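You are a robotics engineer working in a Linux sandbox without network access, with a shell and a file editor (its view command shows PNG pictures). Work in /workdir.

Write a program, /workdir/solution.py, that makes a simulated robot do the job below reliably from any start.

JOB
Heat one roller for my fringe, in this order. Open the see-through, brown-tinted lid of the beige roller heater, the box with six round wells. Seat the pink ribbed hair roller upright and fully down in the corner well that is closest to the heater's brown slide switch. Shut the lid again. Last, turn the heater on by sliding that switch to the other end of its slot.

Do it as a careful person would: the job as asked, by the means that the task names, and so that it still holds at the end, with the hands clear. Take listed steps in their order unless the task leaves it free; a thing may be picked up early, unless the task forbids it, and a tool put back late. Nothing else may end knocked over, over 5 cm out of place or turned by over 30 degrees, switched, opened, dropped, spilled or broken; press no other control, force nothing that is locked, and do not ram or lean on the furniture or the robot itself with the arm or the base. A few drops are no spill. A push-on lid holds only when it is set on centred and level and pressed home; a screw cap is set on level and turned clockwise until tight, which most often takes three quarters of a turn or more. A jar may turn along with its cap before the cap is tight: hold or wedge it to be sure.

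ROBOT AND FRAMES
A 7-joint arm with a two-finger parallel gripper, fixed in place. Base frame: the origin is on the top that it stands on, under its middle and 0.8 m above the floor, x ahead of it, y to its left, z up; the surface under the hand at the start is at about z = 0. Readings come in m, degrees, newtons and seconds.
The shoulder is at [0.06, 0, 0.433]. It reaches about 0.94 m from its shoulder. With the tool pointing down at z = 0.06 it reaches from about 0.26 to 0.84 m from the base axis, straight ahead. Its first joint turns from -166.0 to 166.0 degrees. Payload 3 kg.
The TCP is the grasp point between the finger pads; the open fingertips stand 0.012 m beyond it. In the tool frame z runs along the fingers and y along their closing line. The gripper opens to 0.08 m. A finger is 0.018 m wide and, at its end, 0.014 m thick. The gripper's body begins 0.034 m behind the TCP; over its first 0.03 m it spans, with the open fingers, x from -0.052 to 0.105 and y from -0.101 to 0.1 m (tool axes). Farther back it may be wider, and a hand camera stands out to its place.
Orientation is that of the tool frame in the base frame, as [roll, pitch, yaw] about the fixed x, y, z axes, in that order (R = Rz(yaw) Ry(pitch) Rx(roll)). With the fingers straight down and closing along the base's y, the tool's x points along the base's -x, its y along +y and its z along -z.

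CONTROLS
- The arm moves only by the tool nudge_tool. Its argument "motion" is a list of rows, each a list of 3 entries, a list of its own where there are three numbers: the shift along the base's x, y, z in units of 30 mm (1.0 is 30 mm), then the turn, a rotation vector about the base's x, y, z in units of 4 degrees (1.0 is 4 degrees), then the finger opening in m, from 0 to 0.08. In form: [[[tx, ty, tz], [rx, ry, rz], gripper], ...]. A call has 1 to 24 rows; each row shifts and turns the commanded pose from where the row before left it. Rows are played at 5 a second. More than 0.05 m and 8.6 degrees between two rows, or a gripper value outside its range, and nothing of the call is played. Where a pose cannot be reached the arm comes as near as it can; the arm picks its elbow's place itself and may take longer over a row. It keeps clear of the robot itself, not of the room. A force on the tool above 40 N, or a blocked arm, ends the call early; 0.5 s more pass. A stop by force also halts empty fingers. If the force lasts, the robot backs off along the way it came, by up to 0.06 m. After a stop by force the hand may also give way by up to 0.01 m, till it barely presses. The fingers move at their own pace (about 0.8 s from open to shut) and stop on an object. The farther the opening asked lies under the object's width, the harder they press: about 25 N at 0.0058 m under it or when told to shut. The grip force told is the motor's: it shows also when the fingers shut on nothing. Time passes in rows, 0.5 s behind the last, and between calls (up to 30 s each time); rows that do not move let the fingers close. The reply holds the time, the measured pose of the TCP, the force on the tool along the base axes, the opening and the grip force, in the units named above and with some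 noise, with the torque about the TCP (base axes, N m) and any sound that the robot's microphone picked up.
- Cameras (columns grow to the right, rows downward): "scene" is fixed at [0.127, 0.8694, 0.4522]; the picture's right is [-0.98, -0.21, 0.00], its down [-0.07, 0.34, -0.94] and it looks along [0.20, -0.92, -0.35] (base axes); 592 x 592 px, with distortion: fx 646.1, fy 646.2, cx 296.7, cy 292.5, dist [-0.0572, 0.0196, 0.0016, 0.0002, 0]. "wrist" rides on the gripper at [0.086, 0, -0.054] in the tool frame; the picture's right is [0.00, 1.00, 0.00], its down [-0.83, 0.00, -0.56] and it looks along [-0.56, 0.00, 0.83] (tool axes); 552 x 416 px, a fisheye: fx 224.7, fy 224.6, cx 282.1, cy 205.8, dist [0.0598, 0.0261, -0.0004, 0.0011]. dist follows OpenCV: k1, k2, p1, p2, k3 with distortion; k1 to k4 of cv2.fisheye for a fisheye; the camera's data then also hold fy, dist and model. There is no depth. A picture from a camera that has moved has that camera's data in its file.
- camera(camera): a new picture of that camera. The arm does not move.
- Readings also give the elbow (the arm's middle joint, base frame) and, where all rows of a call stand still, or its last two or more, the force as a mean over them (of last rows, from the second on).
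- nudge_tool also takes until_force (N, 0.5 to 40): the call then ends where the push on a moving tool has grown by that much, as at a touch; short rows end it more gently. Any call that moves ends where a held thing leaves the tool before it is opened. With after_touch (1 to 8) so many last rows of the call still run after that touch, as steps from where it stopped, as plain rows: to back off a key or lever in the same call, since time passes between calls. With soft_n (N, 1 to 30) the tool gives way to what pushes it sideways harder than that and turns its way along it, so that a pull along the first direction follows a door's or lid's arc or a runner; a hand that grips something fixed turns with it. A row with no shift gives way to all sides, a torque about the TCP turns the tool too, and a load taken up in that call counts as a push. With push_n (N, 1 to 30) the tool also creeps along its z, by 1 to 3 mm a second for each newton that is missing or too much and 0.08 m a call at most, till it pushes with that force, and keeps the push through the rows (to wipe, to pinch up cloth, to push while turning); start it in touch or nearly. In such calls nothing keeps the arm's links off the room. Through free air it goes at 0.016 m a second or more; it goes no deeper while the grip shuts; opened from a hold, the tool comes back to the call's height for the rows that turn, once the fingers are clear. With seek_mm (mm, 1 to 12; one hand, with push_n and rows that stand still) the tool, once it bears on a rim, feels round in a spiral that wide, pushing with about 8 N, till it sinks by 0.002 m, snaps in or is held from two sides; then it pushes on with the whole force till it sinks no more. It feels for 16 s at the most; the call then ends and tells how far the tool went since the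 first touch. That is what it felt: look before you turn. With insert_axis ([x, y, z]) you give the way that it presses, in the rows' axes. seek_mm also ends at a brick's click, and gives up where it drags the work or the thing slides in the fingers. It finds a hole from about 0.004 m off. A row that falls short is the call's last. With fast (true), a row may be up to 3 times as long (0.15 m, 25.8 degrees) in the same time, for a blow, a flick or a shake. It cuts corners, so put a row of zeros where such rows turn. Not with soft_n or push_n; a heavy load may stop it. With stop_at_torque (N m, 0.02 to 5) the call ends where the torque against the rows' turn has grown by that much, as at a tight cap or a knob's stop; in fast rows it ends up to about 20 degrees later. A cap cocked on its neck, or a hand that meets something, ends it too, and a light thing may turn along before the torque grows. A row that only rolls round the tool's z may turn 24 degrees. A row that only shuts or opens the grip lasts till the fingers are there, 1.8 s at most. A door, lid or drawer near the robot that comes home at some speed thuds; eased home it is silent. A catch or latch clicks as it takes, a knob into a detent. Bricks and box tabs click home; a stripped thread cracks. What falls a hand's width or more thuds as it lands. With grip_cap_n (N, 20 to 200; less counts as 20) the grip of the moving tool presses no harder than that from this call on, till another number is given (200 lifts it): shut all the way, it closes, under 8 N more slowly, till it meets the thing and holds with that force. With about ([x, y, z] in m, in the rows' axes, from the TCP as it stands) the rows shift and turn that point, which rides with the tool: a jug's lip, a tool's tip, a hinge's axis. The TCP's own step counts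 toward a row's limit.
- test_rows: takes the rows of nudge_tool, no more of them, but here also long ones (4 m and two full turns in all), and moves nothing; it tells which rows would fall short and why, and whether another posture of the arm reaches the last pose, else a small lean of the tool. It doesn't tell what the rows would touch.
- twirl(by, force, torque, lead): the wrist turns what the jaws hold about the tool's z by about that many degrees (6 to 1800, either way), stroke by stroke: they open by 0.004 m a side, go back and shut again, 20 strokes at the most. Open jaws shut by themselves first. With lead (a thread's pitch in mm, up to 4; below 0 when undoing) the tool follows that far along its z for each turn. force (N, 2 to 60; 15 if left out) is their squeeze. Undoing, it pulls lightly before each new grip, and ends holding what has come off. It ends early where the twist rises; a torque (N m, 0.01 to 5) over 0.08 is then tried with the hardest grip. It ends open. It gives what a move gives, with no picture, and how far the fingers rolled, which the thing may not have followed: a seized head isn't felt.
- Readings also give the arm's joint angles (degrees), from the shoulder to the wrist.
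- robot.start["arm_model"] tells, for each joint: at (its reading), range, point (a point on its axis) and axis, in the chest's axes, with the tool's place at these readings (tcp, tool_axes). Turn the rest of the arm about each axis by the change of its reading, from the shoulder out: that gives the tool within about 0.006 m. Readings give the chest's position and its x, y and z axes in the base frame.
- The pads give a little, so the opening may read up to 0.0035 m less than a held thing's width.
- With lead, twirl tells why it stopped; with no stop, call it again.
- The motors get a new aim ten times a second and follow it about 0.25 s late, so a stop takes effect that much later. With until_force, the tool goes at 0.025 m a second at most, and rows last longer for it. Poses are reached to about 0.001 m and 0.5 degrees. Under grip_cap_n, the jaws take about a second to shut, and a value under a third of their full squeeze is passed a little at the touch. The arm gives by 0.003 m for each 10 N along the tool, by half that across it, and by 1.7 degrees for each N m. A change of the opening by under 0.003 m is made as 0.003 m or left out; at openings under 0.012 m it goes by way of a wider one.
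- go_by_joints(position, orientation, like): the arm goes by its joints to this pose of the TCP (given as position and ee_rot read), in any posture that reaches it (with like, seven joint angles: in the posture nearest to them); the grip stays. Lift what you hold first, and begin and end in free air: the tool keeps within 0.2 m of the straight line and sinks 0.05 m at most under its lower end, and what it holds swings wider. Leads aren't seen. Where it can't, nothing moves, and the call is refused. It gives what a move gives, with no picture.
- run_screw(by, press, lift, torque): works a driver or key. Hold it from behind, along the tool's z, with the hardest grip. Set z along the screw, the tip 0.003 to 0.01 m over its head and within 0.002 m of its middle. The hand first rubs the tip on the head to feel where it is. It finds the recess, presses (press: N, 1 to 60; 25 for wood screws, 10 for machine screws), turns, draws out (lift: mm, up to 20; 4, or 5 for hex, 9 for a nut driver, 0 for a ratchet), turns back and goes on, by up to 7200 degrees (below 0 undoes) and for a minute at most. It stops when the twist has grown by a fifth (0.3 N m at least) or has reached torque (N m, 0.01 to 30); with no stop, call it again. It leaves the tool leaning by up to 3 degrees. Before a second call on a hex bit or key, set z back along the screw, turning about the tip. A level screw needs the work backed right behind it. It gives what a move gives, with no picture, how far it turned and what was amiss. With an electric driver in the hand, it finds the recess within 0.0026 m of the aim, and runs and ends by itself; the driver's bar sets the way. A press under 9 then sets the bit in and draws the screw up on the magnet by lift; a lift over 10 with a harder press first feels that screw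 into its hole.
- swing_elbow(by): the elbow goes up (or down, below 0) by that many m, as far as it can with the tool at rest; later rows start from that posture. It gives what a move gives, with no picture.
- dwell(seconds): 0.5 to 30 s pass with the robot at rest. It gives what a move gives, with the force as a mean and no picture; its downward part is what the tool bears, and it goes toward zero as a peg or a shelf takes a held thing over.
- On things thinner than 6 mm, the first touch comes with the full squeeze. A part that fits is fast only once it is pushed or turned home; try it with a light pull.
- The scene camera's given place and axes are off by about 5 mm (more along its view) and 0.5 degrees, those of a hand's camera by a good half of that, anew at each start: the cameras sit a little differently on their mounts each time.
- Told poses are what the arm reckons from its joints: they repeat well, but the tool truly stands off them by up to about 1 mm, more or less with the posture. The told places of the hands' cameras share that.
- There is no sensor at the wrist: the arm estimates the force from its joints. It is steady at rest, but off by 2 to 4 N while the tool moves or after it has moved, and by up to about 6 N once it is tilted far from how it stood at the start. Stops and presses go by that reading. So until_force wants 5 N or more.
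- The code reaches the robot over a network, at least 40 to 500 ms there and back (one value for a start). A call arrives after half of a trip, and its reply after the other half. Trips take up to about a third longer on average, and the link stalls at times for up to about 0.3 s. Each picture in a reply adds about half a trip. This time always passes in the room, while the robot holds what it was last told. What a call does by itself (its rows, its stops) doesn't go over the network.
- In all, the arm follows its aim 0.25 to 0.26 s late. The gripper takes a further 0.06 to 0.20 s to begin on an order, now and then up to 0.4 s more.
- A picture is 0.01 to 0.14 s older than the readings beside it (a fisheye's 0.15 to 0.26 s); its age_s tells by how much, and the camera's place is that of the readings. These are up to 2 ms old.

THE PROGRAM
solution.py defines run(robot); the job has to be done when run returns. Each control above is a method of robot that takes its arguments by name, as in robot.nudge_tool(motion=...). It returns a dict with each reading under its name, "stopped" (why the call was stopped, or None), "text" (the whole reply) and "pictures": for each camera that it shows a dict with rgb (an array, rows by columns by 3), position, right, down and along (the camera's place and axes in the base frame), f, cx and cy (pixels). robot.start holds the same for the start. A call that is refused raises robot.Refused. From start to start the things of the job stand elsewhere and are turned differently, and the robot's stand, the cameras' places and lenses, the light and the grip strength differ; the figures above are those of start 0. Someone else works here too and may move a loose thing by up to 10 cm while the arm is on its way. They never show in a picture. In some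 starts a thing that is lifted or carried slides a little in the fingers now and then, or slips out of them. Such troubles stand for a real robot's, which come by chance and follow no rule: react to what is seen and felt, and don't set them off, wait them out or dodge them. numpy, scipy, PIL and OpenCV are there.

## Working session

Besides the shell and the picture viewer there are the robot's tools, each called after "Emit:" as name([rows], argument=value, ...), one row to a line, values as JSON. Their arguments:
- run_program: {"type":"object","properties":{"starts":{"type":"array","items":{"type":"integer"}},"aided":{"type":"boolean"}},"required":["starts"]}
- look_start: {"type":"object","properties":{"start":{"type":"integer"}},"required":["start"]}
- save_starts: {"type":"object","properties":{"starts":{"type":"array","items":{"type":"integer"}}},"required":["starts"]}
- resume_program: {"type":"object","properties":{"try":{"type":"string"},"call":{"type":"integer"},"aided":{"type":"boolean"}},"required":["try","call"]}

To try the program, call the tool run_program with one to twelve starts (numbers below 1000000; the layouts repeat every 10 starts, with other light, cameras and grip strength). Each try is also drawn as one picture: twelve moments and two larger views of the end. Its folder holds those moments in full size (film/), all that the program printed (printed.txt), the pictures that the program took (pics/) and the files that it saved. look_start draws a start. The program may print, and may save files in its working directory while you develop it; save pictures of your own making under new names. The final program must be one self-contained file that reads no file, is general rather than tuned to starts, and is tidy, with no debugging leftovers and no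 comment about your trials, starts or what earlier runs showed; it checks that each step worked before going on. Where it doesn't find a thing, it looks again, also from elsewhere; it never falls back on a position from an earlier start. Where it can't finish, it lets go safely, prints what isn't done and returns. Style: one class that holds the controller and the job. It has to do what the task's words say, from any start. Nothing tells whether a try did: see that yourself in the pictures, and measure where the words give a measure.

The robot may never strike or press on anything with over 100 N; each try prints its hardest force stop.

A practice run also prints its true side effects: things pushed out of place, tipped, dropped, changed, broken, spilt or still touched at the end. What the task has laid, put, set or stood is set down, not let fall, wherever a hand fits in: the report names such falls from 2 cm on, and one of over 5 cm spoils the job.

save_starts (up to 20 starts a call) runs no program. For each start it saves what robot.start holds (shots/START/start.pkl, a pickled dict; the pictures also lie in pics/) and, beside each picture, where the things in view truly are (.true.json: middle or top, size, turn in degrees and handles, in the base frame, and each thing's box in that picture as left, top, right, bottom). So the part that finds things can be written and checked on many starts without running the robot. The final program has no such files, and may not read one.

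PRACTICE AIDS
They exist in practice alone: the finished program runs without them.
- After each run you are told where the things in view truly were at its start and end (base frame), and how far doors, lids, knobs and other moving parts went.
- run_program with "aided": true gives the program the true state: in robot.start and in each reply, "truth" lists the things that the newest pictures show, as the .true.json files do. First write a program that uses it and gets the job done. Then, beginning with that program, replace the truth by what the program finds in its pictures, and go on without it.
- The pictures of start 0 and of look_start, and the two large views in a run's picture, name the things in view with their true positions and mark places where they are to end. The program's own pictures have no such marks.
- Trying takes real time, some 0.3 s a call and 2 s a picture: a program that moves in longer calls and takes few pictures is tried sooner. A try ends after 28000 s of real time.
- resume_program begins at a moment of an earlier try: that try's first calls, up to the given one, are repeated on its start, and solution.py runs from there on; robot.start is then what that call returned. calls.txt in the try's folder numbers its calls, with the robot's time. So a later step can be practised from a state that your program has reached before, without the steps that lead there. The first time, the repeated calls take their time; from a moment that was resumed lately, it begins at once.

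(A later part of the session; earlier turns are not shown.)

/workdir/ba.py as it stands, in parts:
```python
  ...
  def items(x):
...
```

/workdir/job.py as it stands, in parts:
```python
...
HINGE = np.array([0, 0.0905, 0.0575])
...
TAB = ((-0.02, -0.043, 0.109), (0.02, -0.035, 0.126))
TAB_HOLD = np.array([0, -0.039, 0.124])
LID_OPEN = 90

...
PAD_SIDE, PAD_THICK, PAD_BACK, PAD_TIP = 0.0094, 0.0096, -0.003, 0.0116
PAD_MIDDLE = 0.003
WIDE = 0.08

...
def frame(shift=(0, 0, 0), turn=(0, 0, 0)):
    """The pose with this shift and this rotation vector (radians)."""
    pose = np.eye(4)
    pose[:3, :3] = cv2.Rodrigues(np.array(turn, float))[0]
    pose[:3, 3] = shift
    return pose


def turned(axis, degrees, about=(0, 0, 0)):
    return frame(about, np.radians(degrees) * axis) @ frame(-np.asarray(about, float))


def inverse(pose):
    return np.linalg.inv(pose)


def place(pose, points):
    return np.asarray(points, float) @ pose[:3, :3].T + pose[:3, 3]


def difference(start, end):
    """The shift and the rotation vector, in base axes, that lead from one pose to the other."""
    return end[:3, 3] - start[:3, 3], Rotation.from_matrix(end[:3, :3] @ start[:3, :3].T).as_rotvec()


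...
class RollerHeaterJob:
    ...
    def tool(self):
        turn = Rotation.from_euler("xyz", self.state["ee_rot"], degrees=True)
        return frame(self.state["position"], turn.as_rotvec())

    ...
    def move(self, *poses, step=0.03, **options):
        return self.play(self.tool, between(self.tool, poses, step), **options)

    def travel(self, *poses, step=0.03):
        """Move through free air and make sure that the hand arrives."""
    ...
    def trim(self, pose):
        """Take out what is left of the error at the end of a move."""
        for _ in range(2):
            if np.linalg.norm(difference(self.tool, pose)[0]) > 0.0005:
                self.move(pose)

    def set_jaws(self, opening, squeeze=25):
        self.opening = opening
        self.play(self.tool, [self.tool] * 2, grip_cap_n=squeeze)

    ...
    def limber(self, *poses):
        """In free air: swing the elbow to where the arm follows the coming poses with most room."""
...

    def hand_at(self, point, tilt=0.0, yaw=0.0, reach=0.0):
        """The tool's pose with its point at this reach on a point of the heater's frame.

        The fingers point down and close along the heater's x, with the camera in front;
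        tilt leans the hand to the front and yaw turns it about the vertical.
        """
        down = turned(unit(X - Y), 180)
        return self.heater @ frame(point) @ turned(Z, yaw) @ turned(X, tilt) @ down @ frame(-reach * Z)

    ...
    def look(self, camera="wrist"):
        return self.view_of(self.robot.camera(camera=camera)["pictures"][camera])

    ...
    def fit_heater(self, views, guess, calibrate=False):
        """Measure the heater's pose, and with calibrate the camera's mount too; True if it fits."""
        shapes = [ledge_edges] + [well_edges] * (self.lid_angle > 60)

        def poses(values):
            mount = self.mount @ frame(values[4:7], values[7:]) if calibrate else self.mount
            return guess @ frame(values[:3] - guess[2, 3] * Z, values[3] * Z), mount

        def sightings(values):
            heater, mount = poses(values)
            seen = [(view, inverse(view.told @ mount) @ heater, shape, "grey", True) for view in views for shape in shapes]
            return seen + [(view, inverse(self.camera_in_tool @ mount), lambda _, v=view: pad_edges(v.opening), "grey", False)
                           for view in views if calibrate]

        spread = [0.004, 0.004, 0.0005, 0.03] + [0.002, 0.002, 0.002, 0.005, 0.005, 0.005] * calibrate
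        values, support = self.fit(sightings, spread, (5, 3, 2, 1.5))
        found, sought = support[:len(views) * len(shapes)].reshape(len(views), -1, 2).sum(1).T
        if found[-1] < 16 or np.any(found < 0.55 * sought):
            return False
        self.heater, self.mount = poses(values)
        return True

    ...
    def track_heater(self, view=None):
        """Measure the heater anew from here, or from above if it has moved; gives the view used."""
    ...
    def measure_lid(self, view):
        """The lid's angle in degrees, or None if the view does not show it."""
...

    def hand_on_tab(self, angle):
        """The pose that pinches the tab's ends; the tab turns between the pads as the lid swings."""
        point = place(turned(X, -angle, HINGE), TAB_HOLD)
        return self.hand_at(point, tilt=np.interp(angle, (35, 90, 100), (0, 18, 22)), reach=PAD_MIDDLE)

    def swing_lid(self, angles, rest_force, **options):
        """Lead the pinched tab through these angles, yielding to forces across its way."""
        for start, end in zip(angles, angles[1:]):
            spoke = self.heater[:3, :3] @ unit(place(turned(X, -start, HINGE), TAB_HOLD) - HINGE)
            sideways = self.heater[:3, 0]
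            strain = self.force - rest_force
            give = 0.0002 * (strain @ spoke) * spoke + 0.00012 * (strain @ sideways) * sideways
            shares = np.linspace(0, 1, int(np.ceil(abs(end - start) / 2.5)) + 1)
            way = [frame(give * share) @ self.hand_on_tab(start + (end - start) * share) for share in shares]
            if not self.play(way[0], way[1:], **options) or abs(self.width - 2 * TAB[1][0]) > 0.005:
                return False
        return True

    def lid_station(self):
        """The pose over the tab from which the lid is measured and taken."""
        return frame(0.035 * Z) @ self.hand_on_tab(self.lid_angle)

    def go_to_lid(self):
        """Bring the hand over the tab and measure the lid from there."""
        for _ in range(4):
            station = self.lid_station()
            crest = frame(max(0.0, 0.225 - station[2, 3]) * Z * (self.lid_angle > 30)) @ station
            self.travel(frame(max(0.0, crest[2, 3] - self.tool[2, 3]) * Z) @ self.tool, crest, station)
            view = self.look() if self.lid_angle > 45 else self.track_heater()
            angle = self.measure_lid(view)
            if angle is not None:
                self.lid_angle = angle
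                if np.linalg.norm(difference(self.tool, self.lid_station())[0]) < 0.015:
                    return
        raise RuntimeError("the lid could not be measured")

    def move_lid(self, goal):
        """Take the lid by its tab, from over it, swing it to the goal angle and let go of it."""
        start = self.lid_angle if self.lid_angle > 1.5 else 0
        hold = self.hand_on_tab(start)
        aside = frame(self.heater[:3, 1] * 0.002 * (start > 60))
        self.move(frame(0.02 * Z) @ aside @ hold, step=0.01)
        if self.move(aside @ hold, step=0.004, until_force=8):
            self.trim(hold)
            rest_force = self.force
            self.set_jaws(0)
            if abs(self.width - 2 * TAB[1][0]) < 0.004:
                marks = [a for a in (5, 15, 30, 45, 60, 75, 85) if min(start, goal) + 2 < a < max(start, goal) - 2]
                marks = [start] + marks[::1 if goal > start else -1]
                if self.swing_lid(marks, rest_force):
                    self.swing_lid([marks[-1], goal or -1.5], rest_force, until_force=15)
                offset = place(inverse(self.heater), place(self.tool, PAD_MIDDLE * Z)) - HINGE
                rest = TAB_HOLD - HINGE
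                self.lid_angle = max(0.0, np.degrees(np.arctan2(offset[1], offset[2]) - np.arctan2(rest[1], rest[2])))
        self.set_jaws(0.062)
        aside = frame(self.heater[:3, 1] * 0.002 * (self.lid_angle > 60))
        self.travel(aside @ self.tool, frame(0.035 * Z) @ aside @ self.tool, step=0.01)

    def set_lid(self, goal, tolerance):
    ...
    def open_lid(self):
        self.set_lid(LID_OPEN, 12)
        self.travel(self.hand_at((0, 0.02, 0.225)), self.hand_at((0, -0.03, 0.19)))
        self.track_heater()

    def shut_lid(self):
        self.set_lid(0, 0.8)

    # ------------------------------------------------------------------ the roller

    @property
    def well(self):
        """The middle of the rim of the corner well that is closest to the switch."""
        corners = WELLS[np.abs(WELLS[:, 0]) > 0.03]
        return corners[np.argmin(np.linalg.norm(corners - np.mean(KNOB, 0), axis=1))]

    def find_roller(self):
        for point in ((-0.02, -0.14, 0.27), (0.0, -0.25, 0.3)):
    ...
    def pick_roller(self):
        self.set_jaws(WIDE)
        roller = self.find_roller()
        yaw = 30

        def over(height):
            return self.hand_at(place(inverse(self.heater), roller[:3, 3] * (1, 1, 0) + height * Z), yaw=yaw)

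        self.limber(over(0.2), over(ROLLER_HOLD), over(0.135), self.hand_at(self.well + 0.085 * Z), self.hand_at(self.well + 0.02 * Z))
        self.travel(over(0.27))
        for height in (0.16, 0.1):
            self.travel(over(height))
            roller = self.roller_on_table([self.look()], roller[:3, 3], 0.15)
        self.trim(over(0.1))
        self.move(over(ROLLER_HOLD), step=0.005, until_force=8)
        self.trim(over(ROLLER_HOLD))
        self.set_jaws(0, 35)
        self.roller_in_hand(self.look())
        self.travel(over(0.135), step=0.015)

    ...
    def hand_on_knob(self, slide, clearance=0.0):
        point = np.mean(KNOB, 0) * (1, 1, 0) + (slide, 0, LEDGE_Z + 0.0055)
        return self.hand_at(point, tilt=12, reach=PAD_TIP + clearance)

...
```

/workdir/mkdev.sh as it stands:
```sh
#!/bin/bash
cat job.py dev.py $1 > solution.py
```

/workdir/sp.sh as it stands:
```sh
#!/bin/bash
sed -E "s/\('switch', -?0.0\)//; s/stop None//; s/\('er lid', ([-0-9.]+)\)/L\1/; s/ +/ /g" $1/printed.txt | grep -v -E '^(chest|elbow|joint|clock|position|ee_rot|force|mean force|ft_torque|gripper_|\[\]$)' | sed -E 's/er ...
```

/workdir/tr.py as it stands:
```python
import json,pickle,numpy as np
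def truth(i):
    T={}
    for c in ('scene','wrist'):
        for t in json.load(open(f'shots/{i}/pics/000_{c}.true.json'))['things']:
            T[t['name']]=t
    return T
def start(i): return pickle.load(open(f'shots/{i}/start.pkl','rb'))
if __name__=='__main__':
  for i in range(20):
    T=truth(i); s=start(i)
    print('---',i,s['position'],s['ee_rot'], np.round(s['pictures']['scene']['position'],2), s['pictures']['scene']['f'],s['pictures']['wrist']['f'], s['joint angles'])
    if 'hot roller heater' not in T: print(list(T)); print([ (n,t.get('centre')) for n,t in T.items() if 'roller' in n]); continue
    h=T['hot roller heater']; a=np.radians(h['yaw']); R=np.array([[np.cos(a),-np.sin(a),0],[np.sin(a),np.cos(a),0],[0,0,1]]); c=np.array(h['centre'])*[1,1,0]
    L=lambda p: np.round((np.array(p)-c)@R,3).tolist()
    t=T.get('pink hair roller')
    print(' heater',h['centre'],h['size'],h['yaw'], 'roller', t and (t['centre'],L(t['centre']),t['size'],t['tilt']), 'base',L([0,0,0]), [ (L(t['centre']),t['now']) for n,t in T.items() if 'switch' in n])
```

```bash
cd /workdir && python -c "
from tr import *
T=truth(1)
for n,t in T.items():
    if 'heater' in n or 'roller' in n: print(t)
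"
```

```text
{'name': 'roller heater lid', 'centre': [0.425, 0.183, 0.097], 'handles': [[0.385, 0.224, 0.121]], 'moves': 'turns', 'axis': [0.71, 0.71, 0.0], 'pivot': [0.476, 0.132, 0.058], 'now': -0.0, 'shut_open': [0.0, 100.0], 'box': [243, -10, 428, 182]}
{'name': 'pink hair roller', 'centre': [0.373, 0.367, 0.035], 'size': [0.033, 0.033, 0.069], 'yaw': 137.0, 'tilt': 0, 'foot_top_z': [0.0, 0.069], 'box': [422, 50, 471, 86]}
{'name': 'front right roller well', 'top': [0.36, 0.161, 0.03], 'size': [0.038, 0.038], 'yaw': -135.0}
{'name': 'roller heater switch', 'centre': [0.326, 0.206, 0.062], 'handles': [[0.326, 0.206, 0.064]], 'moves': 'slides', 'axis': [-0.71, -0.71, 0.0], 'now': 0.0, 'shut_open': [0.0, 0.018], 'box': [351, 10, 367, 25]}
{'name': 'hot roller heater plug', 'centre': [0.546, 0.02, 0.24], 'size': [0.034, 0.038, 0.04], 'yaw': -135.0, 'tilt': 90, 'foot_top_z': [0.221, 0.259], 'box': [170, 218, 218, 272]}
{'name': 'hot roller heater cord', 'centre': [0.421, 0.039, 0.031], 'corners': [[0.539, 0.027, 0.208], [0.534, 0.034, 0.046], [0.282, 0.103, 0.003], [0.316, 0.016, 0.003]], 'top_z': 0.208, 'box': [192, -16, 284, 221]}
{'name': 'hot roller heater', 'centre': [0.412, 0.196, 0.028], 'size': [0.21, 0.175, 0.056], 'yaw': -135.0, 'tilt': 0, 'foot_top_z': [0.0, 0.056], 'box': [249, -21, 433, 169]}
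```

```bash
cd /workdir && ls runs runs/*; for r in runs/00[234]*; do echo == $r; bash sp.sh $r 170 | head -70; done
```

```text
runs:
002_start1
003_start8
004_start2
005_start1

runs/002_start1:
calls.txt
film
film.png
pics
printed.txt
shots.pkl
solution.py

runs/003_start8:
calls.txt
film
film.png
pics
printed.txt
shots.pkl
solution.py

runs/004_start2:
calls.txt
film
film.png
pics
printed.txt
shots.pkl
solution.py

runs/005_start1:
calls.txt
film
film.png
pics
printed.txt
solution.py
== runs/002_start1
<class 'list'> [0.4117 0.1963 0. ]
a t 2.2 pH [ 0.0004 -0.0509 0.2999] 0.10 F [-0.1 1. 0.6] w 0.08 0.1 [L-0.0, ] [16.2, -15.1, 21.3, 156.2, 8.7, 38.3, 75.1]
1.642604112625122 dict_keys(['stopped', 'text', 'clock', 'position', 'ee_rot', 'force', 'ft_torque', 'gripper_width', 'gripper_force', 'joint angles', 'elbow', "joints al
b t 4.4 pH [ 0.0004 -0.0197 0.1793] 0.17 F [ 0.5 -0.9 1.7] w 0.08 0.0 [L-0.0, ] [11.9, 8.7, 17.9, 156.0, -9.3, 16.0, 83.5]
c t 5.9 pH [-0.0006 0.0397 0.1804] 0.35 F [-0.6 -0.8 1.3] w 0.08 0.2 [L-0.0, ] [-3.1, 11.6, 24.5, 150.3, 11.7, 23.3, 55.4]
d t 8.4 pH [-0.0001 -0.0694 0.1498] 0.34 F [1.6 0.4 0.5] w 0.08 0.1 [L-0.0, ] [91.2, 20.3, -46.1, 154.9, -27.2, 12.9, 118.7]
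e t 10.1 pH [ 0.0499 -0.0799 0.1205] 0.14 F [-0.4 2. 1.8] w 0.08 0.0 [L-0.0, ] [119.6, 38.6, -54.8, 160.1, -7.1, 10.1, 119.6]
f t 15.4 pH [ 0.0411 -0.0306 0.17 ] 0.42 F [ 1.3 -1.9 1.8] w 0.08 0.0 [L-0.0, ] [130.0, -24.9, -112.3, 157.8, -63.7, 25.8, 31.5]
g t 17.6 pH [ 0.0936 -0.039 0.1612] 3.01 F [-1.3 -0.6 1. ] w 0.08 0.1 [L-0.0, ] [111.9, -36.6, -113.4, 163.8, -146.4, 20.0, 90.4]
h t 20.2 pH [ 0.0717 -0.0698 0.19 ] 25.92 F [ 1.1 0.1 -1.1] w 0.08 0.1 [L-0.0, ] [136.7, -6.6, -118.1, 164.1, -98.0, 2.1, 93.4]
i t 24.0 pH [-0.0757 -0.1391 0.2058] 6.55 F [ 1.9 -0.5 -0.1] w 0.08 0.1 [L-0.0, ] [163.2, -24.5, -119.7, 142.1, -44.7, 32.2, 119.2]
j t 25.2 pH [-0.0754 -0.139 0.2043] 6.78 F [ 1.7 -0.8 0.7] w 0.08 0.0 [L-0.0, ] [163.5, -24.6, -120.1, 142.1, -45.1, 31.9, 119.3]
jaw t 27.6 pH [-0.0754 -0.139 0.2042] F [ 1.6 -0.9 0.6] w 0.0295 0.1 [L-0.0, ] [163.5, -24.6, -120.1, 142.1, -45.1, 31.9, 119.3]
jaw t 29.5 pH [-0.0754 -0.139 0.2042] F [ 1.6 -1. 0.6] w 0.0 34.9 [L-0.0, ] [163.5, -24.7, -120.1, 142.1, -45.1, 31.9, 119.3]
== runs/003_start8
a t 2.2 pH [ 0.0008 -0.1008 0.3299] 0.14 F [-0.6 0.1 1.7] w 0.08 0.0 [L-0.0, ] [23.1, -20.3, 21.6, 155.3, 10.4, 44.2, 81.0]
like [104. -37. -62. 153. -41. 55. 119.] 2.220446049250313e-13 path [[0.0, -0.1, 0.33], [-0.0, -0.1, 0.37], [-0.0, -0.09, 0.39], [-0.0, -0.09, 0.37], [-0.0, -0.1, 0.33]]
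above t 7.5 pH [ 0.0003 -0.0376 0.1573] 0.24 F [-0.1 -0.5 1.3] w 0.06 0.1 [L-0.0, ] [85.6, 18.8, -41.7, 153.1, 44.3, 17.6, 47.5]
at t 9.6 pH [ 0.0004 -0.0374 0.1281] 0.33 F [ 0.1 -1.3 1.3] w 0.06 0.0 [L-0.0, ] [77.1, 23.9, -31.5, 150.2, 54.7, 15.4, 39.0]
jaw t 12.3 pH [ 0.0001 -0.0376 0.1282] F [-0.1 -0.7 1.5] w 0.0398 25.7 [L0.0, ] [77.1, 23.9, -31.5, 150.2, 54.7, 15.3, 39.0]
th1 t 13.5 pH [-0.0001 -0.0368 0.1301] 0.00 F [-1.6 1.1 -1.9] w 0.0398 26.4 [L0.7, ] [77.8, 23.7, -32.3, 150.4, 53.7, 15.4, 40.0]
th2 t 14.6 pH [ 0.0002 -0.0356 0.132 ] 0.10 F [-1.9 1.1 -2.7] w 0.0398 26.3 [L1.7, ] [78.1, 23.3, -33.0, 150.6, 53.0, 15.7, 40.4]
th4 t 15.8 pH [-0. -0.0333 0.1369] 0.10 F [ 2.3 1.6 -2.4] w 0.0399 27.1 [L3.8, ] [78.9, 22.5, -34.4, 151.0, 51.3, 16.2, 41.4]
th6 t 16.9 pH [ 0.0001 -0.0307 0.1417] 0.32 F [ 2.5 1.4 -3.4] w 0.0399 26.8 [L5.9, ] [79.3, 21.6, -35.6, 151.3, 50.0, 16.6, 41.7]
th10 t 18.3 pH [ 0.0002 -0.025 0.1498] 0.51 F [ 3.1 -4.8 -0.2] w 0.0399 26.6 [L9.8, ] [80.4, 20.1, -38.2, 151.9, 47.2, 17.5, 43.0]
th15 t 19.8 pH [ 0.0001 -0.017 0.1598] 0.30 F [ 1.4 -5.4 0.4] w 0.0399 26.6 [L14.7, ] [82.9, 18.7, -42.2, 152.6, 43.0, 17.9, 45.7]
th20 t 21.4 pH [-0.0001 -0.0081 0.1684] 0.30 F [ 2.5 -8.1 5.3] w 0.0399 27.1 [L19.7, ] [84.3, 17.3, -45.5, 152.9, 39.6, 18.9, 47.0]
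th30 t 23.3 pH [0.0001 0.0131 0.1846] 0.45 F [ 5.4 -8.5 7.6] w 0.0399 26.9 [L30.1, ] [85.2, 14.7, -51.2, 152.8, 34.0, 21.3, 47.6]
th40 t 25.3 pH [-0.0001 0.0358 0.1963] 0.14 F [ 8.3 -9.3 14.7] w 0.0399 26.9 [L40.2, ] [85.7, 13.5, -55.5, 152.2, 29.7, 22.9, 48.1]
th50 t 27.2 pH [-0. 0.06 0.2035] 0.19 F [ 6. -7.4 18.7] w 0.0398 26.1 [L50.3, ] [89.0, 15.3, -60.9, 151.6, 27.1, 22.2, 48.7]
th60 t 29.4 pH [-0. 0.0855 0.2059] 0.12 F [ 6.5 -3.5 16.1] w 0.0399 26.6 [L60.4, ] [87.6, 17.5, -61.7, 150.7, 26.4, 20.8, 47.8]
th70 t 31.2 pH [-0.0005 0.1095 0.2045] 0.39 F [ 5.4 0.3 12.1] w 0.0398 26.3 [L70.1, ] [85.1, 20.7, -60.7, 149.6, 26.4, 18.8, 46.7]
th80 t 33.1 pH [-0.0004 0.1339 0.1986] 0.17 F [1.5 1.1 8.6] w 0.0399 26.6 [L80.1, ] [80.0, 23.6, -57.0, 148.3, 27.8, 15.5, 44.4]
th85 t 34.7 pH [-0.0005 0.1452 0.1944] 0.30 F [ 0.4 -0.5 6.5] w 0.0398 26.7 [L85.0, ] [77.2, 25.2, -54.9, 147.7, 28.5, 13.4, 43.5]
jaw t 37.3 pH [-0.0006 0.1456 0.1941] F [ 0.8 -0.8 2. ] w 0.0598 0.0 [L85.1, ] [77.2, 25.3, -54.7, 147.8, 28.7, 12.9, 43.3]
back t 38.9 pH [0.0015 0.1341 0.2312] 0.42 F [ 0.6 0.9 -0.2] w 0.0598 0.1 [L85.1, ] [94.2, 22.2, -71.9, 150.3, 22.7, 17.7, 48.6]
look t 40.9 pH [0.0293 0.0008 0.2505] 0.37 F [-0.3 2.7 -0.6] w 0.0598 0.0 [L85.1, ] [144.6, 20.8, -109.7, 158.8, 36.6, 33.8, 47.4]
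look t 42.9 pH [ 0.06 -0.0094 0.1495] 0.14 F [-1.3 0.8 0.7] w 0.0598 0.1 [L85.1, ] [82.0, 15.7, -40.8, 160.4, 53.5, 12.6, 34.3]
== runs/004_start2
a t 2.2 pH [ 0.0003 -0.0301 0.33 ] 0.17 F [-3.3 -0.3 1.6] w 0.08 0.1 [L-0.0, ] [18.3, -20.3, 23.4, 155.1, 11.6, 44.2, 77.1]
a t 4.1 pH [-0.0006 -0.0195 0.2102] 0.24 F [-1.2 0.4 1.2] w 0.08 0.0 [L-0.0, ] [13.3, 1.3, 25.5, 158.1, -0.9, 20.6, 84.6]
like [104. 3. -64. 158. 7. 21. 80.] 2.220446049250313e-13 path [[-0.0, -0.02, 0.21], [0.0, -0.02, 0.21], [0.0, -0.02, 0.21], [0.0, -0.02, 0.21], [-0.0, -0.02, 0.21]]
above t 8.7 pH [ 0.0007 -0.038 0.1568] 0.33 F [-0.4 -0.9 1.3] w 0.06 0.0 [L-0.0, ] [85.9, 16.0, -35.3, 155.0, 39.2, 14.7, 58.3]
at t 10.8 pH [-0.0005 -0.0385 0.1275] 0.24 F [-0.4 -0.4 -0.2] w 0.06 0.0 [L-0.0, ] [78.5, 22.0, -25.9, 151.9, 48.5, 12.3, 51.2]
jaw t 12.7 pH [-0. -0.0385 0.1275] F [-0.7 0. 0.1] w 0.0398 23.2 [L0.0, ] [78.6, 22.0, -26.0, 152.0, 48.4, 12.3, 51.4]
th5 t 14.0 pH [-0.0002 -0.0327 0.1377] 0.20 F [ 1.8 -0.9 -2.2] w 0.0398 23.2 [L4.6, ] [79.7, 20.0, -28.7, 152.9, 45.7, 13.3, 52.4]
th15 t 15.5 pH [-0. -0.0172 0.1589] 0.14 F [-1.7 -1.4 -1.3] w 0.0398 22.4 [L15.1, ] [83.7, 16.0, -36.5, 154.7, 37.6, 15.5, 56.6]
th30 t 17.5 pH [0. 0.0115 0.1833] 0.00 F [-2.5 -3.3 2.1] w 0.0398 23.2 [L30.0, ] [87.2, 11.2, -46.6, 155.8, 26.8, 18.2, 60.5]
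th45 t 19.3 pH [-0.0001 0.0452 0.1999] 0.18 F [-2.8 -2.1 -3.3] w 0.0398 23.4 [L44.7, ] [95.5, 10.0, -60.2, 156.3, 13.7, 18.5, 67.6]
th60 t 21.3 pH [-0.0006 0.0827 0.2072] 0.50 F [-1.3 -2.7 4.4] w 0.0398 23.1 [L59.6, ] [100.2, 13.6, -68.4, 155.9, 6.8, 16.8, 71.0]
th75 t 23.2 pH [-0.0008 0.1196 0.205 ] 0.21 F [-1.2 -4. 4.3] w 0.0398 23.3 [L74.7, ] [97.6, 20.5, -67.5, 155.0, 6.1, 12.8, 71.2]
th85 t 24.6 pH [-0.0007 0.1442 0.1979] 0.40 F [-3.2 -1.2 5. ] w 0.0398 22.5 [L85.1, ] [93.1, 25.5, -64.2, 153.9, 6.2, 9.3, 71.0]
th90 t 25.7 pH [-0.0008 0.1555 0.1933] 0.63 F [ 0.6 -3. 2.6] w 0.04 23.3 [L89.9, ] [90.9, 28.0, -62.5, 153.5, 6.4, 7.2, 71.2]
jaw t 27.4 pH [-0.0011 0.1555 0.1927] F [-1.9 -1.8 2.9] w 0.0599 0.0 [L89.6, ] [91.3, 28.7, -62.6, 153.4, 6.6, 7.0, 71.7]
back t 28.7 pH [-0.0011 0.1425 0.2198] 0.00 F [-1.2 -0.6 0.4] w 0.0599 0.0 [L89.3, ] [103.9, 26.7, -74.0, 154.9, 5.9, 11.7, 72.3]
look t 31.2 pH [ 0.0609 -0.0096 0.1996] 0.32 F [-1. -0.7 0.3] w 0.0799 0.0 [L89.3, ] [151.8, 10.2, -106.5, 167.0, 31.2, 18.6, 60.1]
look t 33.4 pH [ 0.0613 -0.0112 0.1201] 0.10 F [ 0.3 -0.4 1. ] w 0.0799 0.1 [L89.3, ] [72.5, 19.9, -20.4, 158.3, 67.3, 7.4, 31.2]
{'stopped': None, 'text': 'would fall short: row 2 (row 2: the arm is stretched; short by 0.39 m and 0.0 degrees; no clear posture reaches the last pose from here)', 'wou
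over t 37.6 pH [-0.0489 -0.1634 0.1701] 0.22 F [-0.1 -0.1 -0.4] w 0.0799 0.0 [L89.3, ] [94.3, 18.5, -31.0, 145.3, 28.0, 20.9, 38.1]
over2 t 39.1 pH [-0.0495 -0.1638 0.0995] 0.22 F [-0.6 -0.4 -1.6] w 0.0799 0.0 [L89.3, ] [82.8, 30.3, -17.0, 140.5, 40.8, 13.4, 28.1]
down t 41.8 pH [-0.0496 -0.1631 0.056 ] 0.30 F [-1.3 -0.1 0.7] w 0.0799 0.1 [L89.3, ] [76.8, 37.6, -10.1, 136.8, 44.9, 8.4, 24.2]
jaw t 43.7 pH [-0.0496 -0.1633 0.0563] F [-1.2 -0.1 0.7] w 0.0326 22.7 [L89.3, ] [76.8, 37.6, -10.1, 136.8, 44.9, 8.3, 24.2]
up t 45.9 pH [-0.0495 -0.1637 0.141 ] 0.44 F [-0.4 -0.5 -0.9] w 0.0326 23.1 [L89.3, ] [90.4, 23.7, -25.9, 143.4, 34.1, 18.6, 33.5]
carry t 50.0 pH [ 0.0612 -0.0105 0.14 ] 0.37 F [ 0.9 -0.6 -2.1] w 0.0326 22.9 [L89.3, ] [79.3, 15.3, -28.7, 161.6, 56.7, 8.4, 40.2]
pre t 51.0 pH [ 0.062 -0.0105 0.1198] 0.10 F [ 0.4 -1.9 0.8] w 0.0326 23.0 [L89.3, ] [72.0, 19.9, -20.1, 158.3, 67.7, 7.4, 30.6]
in t 52.8 pH [ 0.0614 -0.0106 0.1098] 0.10 F [-0.4 -0.6 0.1] w 0.0326 22.3 stop stopped in row 4: the force on the tool changed by as much as was asked; the commanded pos
stopped in row 4: the force on the tool changed by as much as was asked; the commanded pose now lies on the row's line, as far along as the tool got
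jaw t 54.5 pH [ 0.0614 -0.0106 0.1098] F [-0.3 -0.7 0.6] w 0.0546 0.1 [L89.4, ] [69.2, 22.3, -16.8, 156.5, 72.7, 6.7, 26.0]
[{'name': 'pink hair roller', 'centre': [0.357, 0.176, 0.07], 'size': [0.033, 0.033, 0.069], 'yaw': -135.0, 'tilt': 90, 'foot_top_z': [0.047, 0.093]}]
out t 55.6 pH [ 0.0624 -0.0115 0.1307] 0.20 F [ 0.3 -1.3 1. ] w 0.0546 0.0 [L89.4, ] [74.9, 17.1, -23.7, 160.4, 61.1, 7.9, 36.4]
look t 57.6 pH [ 0.06 -0.0098 0.1999] 0.74 F [-0.9 -0.6 1. ] w 0.0596 0.1 [L89.4, ] [96.4, -8.4, -67.3, 167.2, -28.2, 18.0, 101.6]
back t 59.9 pH [-0.0011 0.1433 0.219 ] 0.41 F [-0.7 -1.4 -0.5] w 0.0596 0.1 [L89.4, ] [84.5, 11.8, -64.3, 152.0, -43.7, 17.3, 107.9]
at t 61.9 pH [-0.0011 0.15 0.2063] 0.36 F [-1.3 -1.8 1.1] w 0.0596 0.1 stop stopped in row 1: the force on the tool changed by as much as was asked; the commanded pose no
jaw t 63.6 pH [-0.0012 0.1491 0.2064] F [-1.1 -1.8 -0.2] w 0.0 17.5 [L100.0, ] [80.8, 15.8, -60.9, 151.7, -40.8, 13.7, 106.2]
th85 t 64.7 pH [-0.0008 0.1379 0.2113] 0.37 F [-2.4 0. 0.5] w 0.0 17.7 [L100.0, ] [80.5, 12.3, -59.9, 152.4, -39.2, 15.9, 104.2]
th75 t 66.2 pH [-0.0013 0.1135 0.2194] 0.26 F [-4.1 -1.8 1.6] w 0.0 17.6 [L100.0, ] [80.5, 6.8, -57.9, 153.5, -35.8, 19.5, 101.5]
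th60 t 68.1 pH [-0.0013 0.0761 0.2225] 0.19 F [-1.7 -0.8 0.4] w 0.0 17.4 [L100.0, ] [80.0, 2.4, -53.5, 155.3, -25.3, 21.6, 94.9]
th45 t 69.9 pH [-0.0012 0.0392 0.215 ] 0.21 F [-0. -0.4 -0.7] w 0.0 17.7 [L100.0, ] [80.2, 2.3, -48.6, 156.6, -7.6, 21.2, 83.7]
th30 t 71.8 pH [-0.0013 0.0057 0.1985] 0.14 F [-0.6 -0.2 0.1] w 0.0 17.8 [L100.0, ] [79.7, 5.5, -41.7, 157.0, 11.5, 19.3, 72.3]
th15 t 73.7 pH [-0.0012 -0.0231 0.1742] 0.14 F [ 0.3 -0.4 1.3] w 0.0 17.6 [L100.0, ] [78.3, 10.8, -33.5, 156.5, 22.9, 15.7, 68.3]
th5 t 75.2 pH [-0.0011 -0.0385 0.1531] 0.10 F [-0.6 0.2 0.6] w 0.0 17.8 [L100.0, ] [74.9, 15.1, -25.9, 155.2, 31.2, 13.0, 64.2]
th3 t 76.0 pH [-0.0004 -0.0403 0.149 ] 0.10 F [-0.8 0.4 -0.4] w 0.0 17.7 [L100.0, ] [74.1, 15.9, -24.5, 155.0, 32.6, 12.4, 63.4]
th2 t 76.9 pH [-0.0011 -0.041 0.1469] 0.14 F [-1.8 -0.5 0.3] w 0.0 17.5 [L100.0, ] [73.6, 16.4, -23.8, 154.7, 33.3, 12.3, 63.0]
th1 t 77.8 pH [-0.0008 -0.0421 0.1441] 0.14 F [-0.1 -0.7 0.5] w 0.0 18.1 [L100.0, ] [73.0, 16.9, -22.8, 154.6, 34.2, 11.9, 62.4]
th0 t 78.7 pH [-0.0007 -0.0438 0.1419] 0.14 F [0.1 0.5 1.1] w 0.0 18.1 [L100.0, ] [72.6, 17.3, -22.1, 154.4, 34.9, 11.6, 62.1]
th-1 t 79.5 pH [-0.001 -0.0438 0.1392] 0.14 F [ 0.4 -1.1 -0.3] w 0.0 17.8 [L100.0, ] [71.9, 17.8, -21.3, 154.2, 35.6, 11.3, 61.5]
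th-2 t 80.4 pH [-0.0001 -0.045 0.1368] 0.10 F [-1.8 0.1 2.5] w 0.0 17.9 [L100.0, ] [71.4, 18.2, -20.4, 154.1, 36.4, 10.8, 61.0]
jaw t 82.0 pH [-0.0001 -0.045 0.1367] F [-1.9 -0.2 2.6] w 0.0599 0.1 [L100.0, ] [71.4, 18.3, -20.4, 154.1, 36.4, 10.8, 61.0]
up t 83.1 pH [-0.0002 -0.0451 0.1721] 0.00 F [-0.9 0.6 -1.6] w 0.0599 0.1 [L100.0, ] [80.5, 10.9, -32.4, 156.8, 23.1, 15.3, 71.2]
sw t 84.6 pH [ 0.03 -0.0995 0.1493] 0.37 F [-2.1 -1.1 0.2] w 0.0 16.6 [L100.0, ] [115.0, 20.6, -51.3, 160.0, 8.8, 11.9, 101.4]
sw t 85.9 pH [ 0.0277 -0.0797 0.1011] 0.57 F [-0.5 -0.1 2.7] w 0.0 16.3 [L100.0, ] [95.3, 28.9, -32.8, 156.9, 13.8, 3.7, 95.8]
sw t 88.0 pH [ 0.0274 -0.0705 0.0729] 0.47 F [-0.1 -0.1 0.9] w 0.0 16.9 [L100.0, ] [85.9, 33.5, -25.1, 154.9, 14.5, -0.8, 94.6]
push t 89.1 pH [ 0.0315 -0.0709 0.0733] F [-2.1 -0.6 0.9] w 0.0 16.4 [L100.0, ] [86.1, 33.4, -24.9, 155.5, 14.7, -1.3, 94.7]
push t 90.0 pH [ 0.0337 -0.0709 0.0733] F [-2.7 -1.3 0.9] w 0.0 16.7 [L100.0, ] [86.1, 33.3, -24.8, 155.9, 14.7, -1.6, 94.8]
push t 90.9 pH [ 0.0356 -0.0706 0.0732] F [-2.9 -2.8 0.3] w 0.0 16.0 [L100.0, ('switch', 0.0009)] [86.0, 33.2, -24.6, 156.2, 14.8, -2.1, 94.8]
push t 91.8 pH [ 0.0383 -0.0708 0.0732] F [-5.2 -1.3 0.9] w 0.0 16.8 [L100.0, ('switch', 0.0036)] [86.0, 33.1, -24.5, 156.6, 14.9, -2.5, 94.8]
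push t 92.6 pH [ 0.0416 -0.0709 0.0734] F [-5.9 -1.7 0.3] w 0.0 16.3 [L100.0, ('switch', 0.0068)] [86.1, 33.0, -24.3, 157.1, 15.0, -2.8, 94.9]
push t 93.5 pH [ 0.045 -0.0709 0.0732] F [-5. -1.5 1.2] w 0.0 16.1 [L100.0, ('switch', 0.0103)] [86.1, 32.9, -24.2, 157.6, 15.1, -3.2, 94.9]
push t 94.4 pH [ 0.0477 -0.0706 0.0735] F [-4.2 -1.3 0.6] w 0.0 16.5 [L100.0, ('switch', 0.0129)] [86.2, 32.8, -24.1, 158.0, 15.2, -3.5, 95.0]
push t 95.2 pH [ 0.0506 -0.0709 0.0732] F [-4.6 -0.4 -0.7] w 0.0 16.3 [L100.0, ('switch', 0.0159)] [86.2, 32.7, -23.9, 158.5, 15.3, -3.9, 95.0]
push t 96.1 pH [ 0.0532 -0.0709 0.0735] F [-7.6 -0.8 -1.2] w 0.0 16.5 [L100.0, ('switch', 0.018)] [86.2, 32.6, -23.7, 158.9, 15.4, -4.4, 95.1]
push t 96.9 pH [ 0.056 -0.0708 0.0739] F [-9.3 1.1 0.2] w 0.0 16.6 [L100.0, ('switch', 0.018)] [86.3, 32.4, -23.7, 159.4, 15.5, -4.7, 95.1]
push t 97.8 pH [ 0.059 -0.071 0.0741] F [-6.8 -0.7 0.5] w 0.0 16.3 [L100.0, ('switch', 0.018)] [86.5, 32.2, -23.6, 159.9, 15.6, -5.0, 95.2]
push t 98.7 pH [ 0.0622 -0.0709 0.0743] F [-7.2 0.4 4.8] w 0.0 16.6 [L100.0, ('switch', 0.018)] [86.6, 32.2, -23.5, 160.3, 15.7, -5.3, 95.2]
off t 100.2 pH [ 0.0554 -0.0855 0.1315] 0.35 F [-0.2 -1.2 -1.1] w 0.0 16.1 [L100.0, ('switch', 0.018)] [109.2, 21.9, -44.4, 163.3, 15.5, 6.5, 95.9]
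end t 101.8 pH [ 0.0207 -0.0307 0.1903] 0.30 F [-1.8 -0.3 -1.6] w 0.08 0.0 [L100.0, ('switch', 0.018)] [94.2, 4.4, -50.5, 161.7, 11.8, 15.6, 77.3]
```

```bash
cd /workdir
python - <<'E'
s=open('job.py').read()
s=s.replace("TAB_HOLD = np.array([0, -0.039, 0.124])\nLID_OPEN = 90","TAB_HOLD = np.array([0, -0.0405, 0.123])\nLID_OPEN = 100")
s=s.replace("PAD_MIDDLE = 0.003\n","PAD_PIVOT = np.array([0.006, 0, 0.004])\n")
s=s.replace('''    def hand_at(self, point, tilt=0.0, yaw=0.0, reach=0.0):
        """The tool's pose with its point at this reach on a point of the heater's frame.
''','''    def hand_at(self, point, tilt=0.0, yaw=0.0, own=(0, 0, 0)):
        """The tool's pose that has this point of its own on a point of the heater's frame.
''')
s=s.replace("@ down @ frame(-reach * Z)","@ down @ inverse(frame(own))")
s=s.replace("shapes = [ledge_edges] + [well_edges] * (self.lid_angle > 60)","shapes = [ledge_edges, well_edges] if self.lid_angle > 60 else [ledge_edges]")
s=s.replace("tilt=12, reach=PAD_TIP + clearance)","tilt=12, own=(PAD_TIP + clearance) * Z)")
a=s.index("    def hand_on_tab(self, angle):"); b=s.index("    def swing_lid(")
s=s[:a]+'''    def hand_on_tab(self, angle, back=0.0):
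        """The pose that pinches the tab's ends, or one that is drawn back from it.

        The tab turns between the pads as the lid swings; the hand leans away from the wall.
        """
        tilt = np.interp(angle, (30, 75, LID_OPEN), (0, 18, 42))
        point = place(turned(X, -angle, HINGE), TAB_HOLD) + back * place(turned(X, tilt / 2), Z)
        return self.hand_at(point, tilt=tilt, own=PAD_PIVOT)

'''+s[b:]
a=s.index("    def lid_station(self):"); b=s.index("    # ------------------------------------------------------------------ the roller\n")
s=s[:a]+'''    def lid_station(self):
        """The pose over the tab from which the lid is measured and taken."""
        return self.hand_on_tab(self.lid_angle, 0.04)

    def go_to_lid(self):
        """Bring the hand over the tab and measure the lid from there."""
        for _ in range(4):
            station = self.lid_station()
            if np.linalg.norm(difference(self.tool, station)[0]) > 0.02 and self.lid_angle > 30:
                self.travel(frame(max(0.0, 0.25 - self.tool[2, 3]) * Z) @ self.tool, frame((0.25 - station[2, 3]) * Z) @ station)
            self.travel(station)
            view = self.look() if self.lid_angle > 45 else self.track_heater()
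            angle = self.measure_lid(view)
            if angle is not None:
                self.lid_angle = min(angle, LID_OPEN)
                if np.linalg.norm(difference(self.tool, self.lid_station())[0]) < 0.015:
                    return
        raise RuntimeError("the lid could not be measured")

    def move_lid(self, goal):
        """Take the lid by its tab, from over it, swing it to the goal angle and let go of it."""
        start = self.lid_angle if self.lid_angle > 1.5 else 0
        self.move(self.hand_on_tab(start, 0.022), step=0.01)
        self.move(self.hand_on_tab(start), step=0.004, until_force=8)
        if np.linalg.norm(difference(self.tool, self.hand_on_tab(start))[0]) < 0.004:
            if not self.state["stopped"]:
                self.trim(self.hand_on_tab(start))
            rest_force = self.force
            self.set_jaws(0)
            if abs(self.width - 2 * TAB[1][0]) < 0.004:
                marks = [a for a in (5, 15, 30, 45, 60, 75, 85, 94) if min(start, goal) + 2 < a < max(start, goal) - 2]
                marks = [start] + marks[::1 if goal > start else -1]
                if self.swing_lid(marks, rest_force):
                    self.swing_lid([marks[-1], min(goal, LID_OPEN - 0.5) or -1.5], rest_force, until_force=15)
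                offset = place(inverse(self.heater), place(self.tool, PAD_PIVOT)) - HINGE
                rest = TAB_HOLD - HINGE
                self.lid_angle = max(0.0, np.degrees(np.arctan2(offset[1], offset[2]) - np.arctan2(rest[1], rest[2])))
        self.set_jaws(0.062)
        self.travel(self.lid_station() @ inverse(self.hand_on_tab(self.lid_angle)) @ self.tool, step=0.01)

    def set_lid(self, goal, tolerance):
        """Swing the lid until it is seen to stand at the goal angle."""
        self.set_jaws(0.062)
        arc = [self.hand_on_tab(angle) for angle in np.linspace(self.lid_angle, goal, 8)]
        self.limber(self.lid_station(), *arc, self.hand_on_tab(goal, 0.04))
        for attempt in range(4):
            self.go_to_lid()
            if abs(self.lid_angle - goal) < tolerance:
                return
            if attempt < 3:
                self.move_lid(goal)
        raise RuntimeError(f"the lid stays at {self.lid_angle:.0f} degrees")

    def open_lid(self):
        self.set_lid(LID_OPEN, 15)
        self.travel(self.hand_at((0, 0.07, 0.24), tilt=25), self.hand_at((0, -0.03, 0.19)))
        self.track_heater()

    def shut_lid(self):
        self.set_lid(0, 0.8)

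'''+s[b:]
s=s.replace('''        self.travel(over(0.27))
''','''        self.travel(over(0.27))
        self.look(); self.look("scene")
        for shift in ((0.08, 0, 0), (-0.08, 0, 0), (0, 0.08, 0), (0, 0, 0)):
            self.travel(over(0.27) @ frame(shift))
            self.look()
''')
open('job.py','w').write(s)
E
./mkdev.sh
```

```text
(no output)
```

Emit:
run_program(starts=[1], aided=true)

```text
start 1: the program ran to its end; ended at 91 s after 65 calls; force stops 0; side effects: roller is still touched; picture: runs/006_start1/film.png
truly, at the start (base frame, m): roller heater lid middle [0.425, 0.183, 0.097], turned to -0.0 degrees (shut 0.0, open 100.0); pink hair roller middle [0.373, 0.367, 0.035], turned 137.0 degrees; front right roller well top [0.36, 0.161, 0.03], turned -135.0 degrees; roller heater switch middle [0.326, 0.206, 0.062], slid to 0.0 (shut 0.0, open 0.018); hot roller heater plug middle [0.546, 0.02, 0.24], turned -135.0 degrees; toothbrush charger plug middle [0.58, 0.054, 0.24], turned -135.0 degrees; small spray bottle trigger middle [0.328, -0.089, 0.18], turned to -0.0 degrees (shut 0.0, open 20.0); hot roller heater cord middle [0.421, 0.039, 0.031]; hot roller heater middle [0.412, 0.196, 0.028], turned -135.0 degrees; toothbrush head middle [0.508, 0.418, 0.193], turned -135.0 degrees; small spray bottle middle [0.315, -0.117, 0.112], turned -115.0 degrees; toothbrush button middle [0.498, 0.428, 0.104], slid to -0.0 (shut 0.0, open 0.002); toothbrush charger cord middle [0.665, 0.269, 0.025]; electric toothbrush middle [0.509, 0.417, 0.084], turned -135.0 degrees; hand mirror middle [0.206, 0.218, 0.006], turned -93.0 degrees; toothbrush charger middle [0.65, 0.354, 0.017], turned -135.0 degrees
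truly, at the end (base frame, m): roller heater lid middle [0.513, 0.093, 0.122], turned to 100.0 degrees (shut 0.0, open 100.0); pink hair roller middle [0.354, 0.165, 0.096], turned 103.0 degrees; front right roller well top [0.362, 0.158, 0.03], turned -135.0 degrees; roller heater switch middle [0.328, 0.203, 0.062], slid to 0.0 (shut 0.0, open 0.018); hot roller heater middle [0.414, 0.193, 0.028], turned -135.0 degrees; hot roller heater cord middle [0.421, 0.039, 0.031]; hand mirror middle [0.206, 0.218, 0.006], turned -93.0 degrees; small spray bottle trigger middle [0.328, -0.089, 0.18], turned to -0.0 degrees (shut 0.0, open 20.0); hot roller heater plug middle [0.546, 0.02, 0.24], turned -135.0 degrees; toothbrush charger plug middle [0.58, 0.054, 0.24], turned -135.0 degrees; electric toothbrush middle [0.509, 0.417, 0.084], turned -135.0 degrees; toothbrush button middle [0.498, 0.428, 0.104], slid to -0.0 (shut 0.0, open 0.002); small spray bottle middle [0.315, -0.117, 0.112], turned -115.0 degrees; lid middle [0.424, 0.46, 0.048], turned -125.0 degrees; toothbrush head middle [0.508, 0.418, 0.193], turned -135.0 degrees; body butter jar middle [0.424, 0.46, 0.025], turned -125.0 degrees
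truly, parts that move: roller heater lid turns from 0 (shut) to 100 (open) degrees: -0 at the start, -0 to 100 on the way, 100 at the end; roller heater switch slides from 0 (shut) to 18 (open) mm: 0 at the start, 0 to 0 on the way, 0 at the end; small spray bottle trigger turns from 0 (shut) to 20 (open) degrees: -0 at the start, -0 to -0 on the way, -0 at the end; toothbrush button slides from 0 (shut) to 2 (open) mm: -0 at the start, -0 to -0 on the way, -0 at the end; cleaner start key slides from 0 (shut) to 2 (open) mm: -0 at the start, -0 to -0 on the way, -0 at the end
1.  3.] w 0.08 0 q [ 45  39   2 134 -12   8  73] 100.0 0.0 {'until_force': 8}  
  #53 76s [-0.0927 -0.1534  0.0499] F [ 0. -1.  2.] w 0.08 0 q [ 45  39   2 134 -12   8  73] 100.0 0.0   
  #54 77s [-0.0926 -0.1521  0.0498] F [ 0. -1.  0.] w 0.08 0 q [ 45  39   2 134 -11   8  74] 100.0 0.0   
  #55 79s [-0.0931 -0.1521  0.0497] F [ 1. -1.  0.] w 0.0329 32 q [ 45  39   2 134 -11   8  74] 100.0 0.0 {'grip_cap_n': 35}  
best_roller [0.3s] 1.0
fit_roller [0.0s] c [0.3844 0.3641 0.0287] ax [ 0.507 -0.144  0.85 ] errH [-6.  10.1 -6.3] tilt 0 [[26, 38]]
roller_in_hand [0.3s] c [-0.0134  0.0004  0.0212] ax [-0.527 -0.006 -0.85 ]
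  #57 82s [-0.0925 -0.152   0.1351] F [ 0.  0. -1.] w 0.0329 32 q [ 42  24   6 139  -9  17  71] 100.0 0.0   
best_roller [0.3s] 1.0
fit_roller [0.0s] c [0.3773 0.3651 0.1163] ax [ 0.53  -0.142  0.836] errH [-3.1  4.4 -3.7] tilt 0 [[22, 38]]
roller_in_hand [0.3s] c [-0.0064  0.0001  0.019 ] ax [-0.549  0.002 -0.836]
  #59 85s [ 0.0562 -0.1587  0.1318] F [1. 2. 2.] w 0.0329 31 q [133  34 -56 159   3  18 118] 100.0 0.0  {'out of reach, approached as far as the arm can': "row 8 (row 8: the arm would meet the robot's body; short by 0.005 m and 1.0 degrees)"} 
  #60 87s [ 0.0618 -0.0281  0.131 ] F [ 2. -1.  0.] w 0.0329 32 q [116  41 -53 164  22   3  91] 100.0 0.0   
best_roller [0.2s] 1.0
fit_roller [0.0s] c [0.3619 0.1577 0.1194] ax [-0.02   0.022  1.   ] errH [0.3 8.6 0.4] tilt 33 [[25, 38]]
roller_in_hand [0.3s] c [-0.0089  0.0002  0.0197] ax [-0.526  0.002 -0.85 ]
fit_heater [0.0s] True err [ 0.2 -0.3 -0.9] -0.1 [[28, 40], [135, 178]] at [ 0.4138  0.1931 -0.0009]
  #62 89s [ 0.0616 -0.032   0.1102] F [3. 1. 3.] w 0.0329 32 q [109  42 -46 162  22  -1  91] 100.0 0.0   
  #63 90s [ 0.0621 -0.0297  0.1107] F [3. 0. 2.] w 0.0329 32 q [108  42 -46 162  22  -1  91] 100.0 0.0   
  #64 91s [ 0.0619 -0.0307  0.11  ] F [2. 1. 1.] w 0.0329 31 q [109  42 -47 162  22   1  91] 100.0 0.0   
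best_roller [0.3s] 1.0
fit_roller [0.0s] None  [[20, 38]]
roller_in_hand [0.3s] None
Traceback (most recent call last):
  File "solution.py", line 989, in run
    try: job.run()
         ~~~~~~~^^
  File "solution.py", line 915, in run
    step()
    ~~~~^^
  File "solution.py", line 858, in seat_roller
    self.mask_out(view, self.pixels(view, place(tool @ held, rims[:, 0])))
                                                ~~~~~^~~~~~
ValueError: matmul: Input operand 1 does not have enough dimensions (has 0, gufunc core with signature (n?,k),(k,m?)->(n?,m?) requires 1)
```

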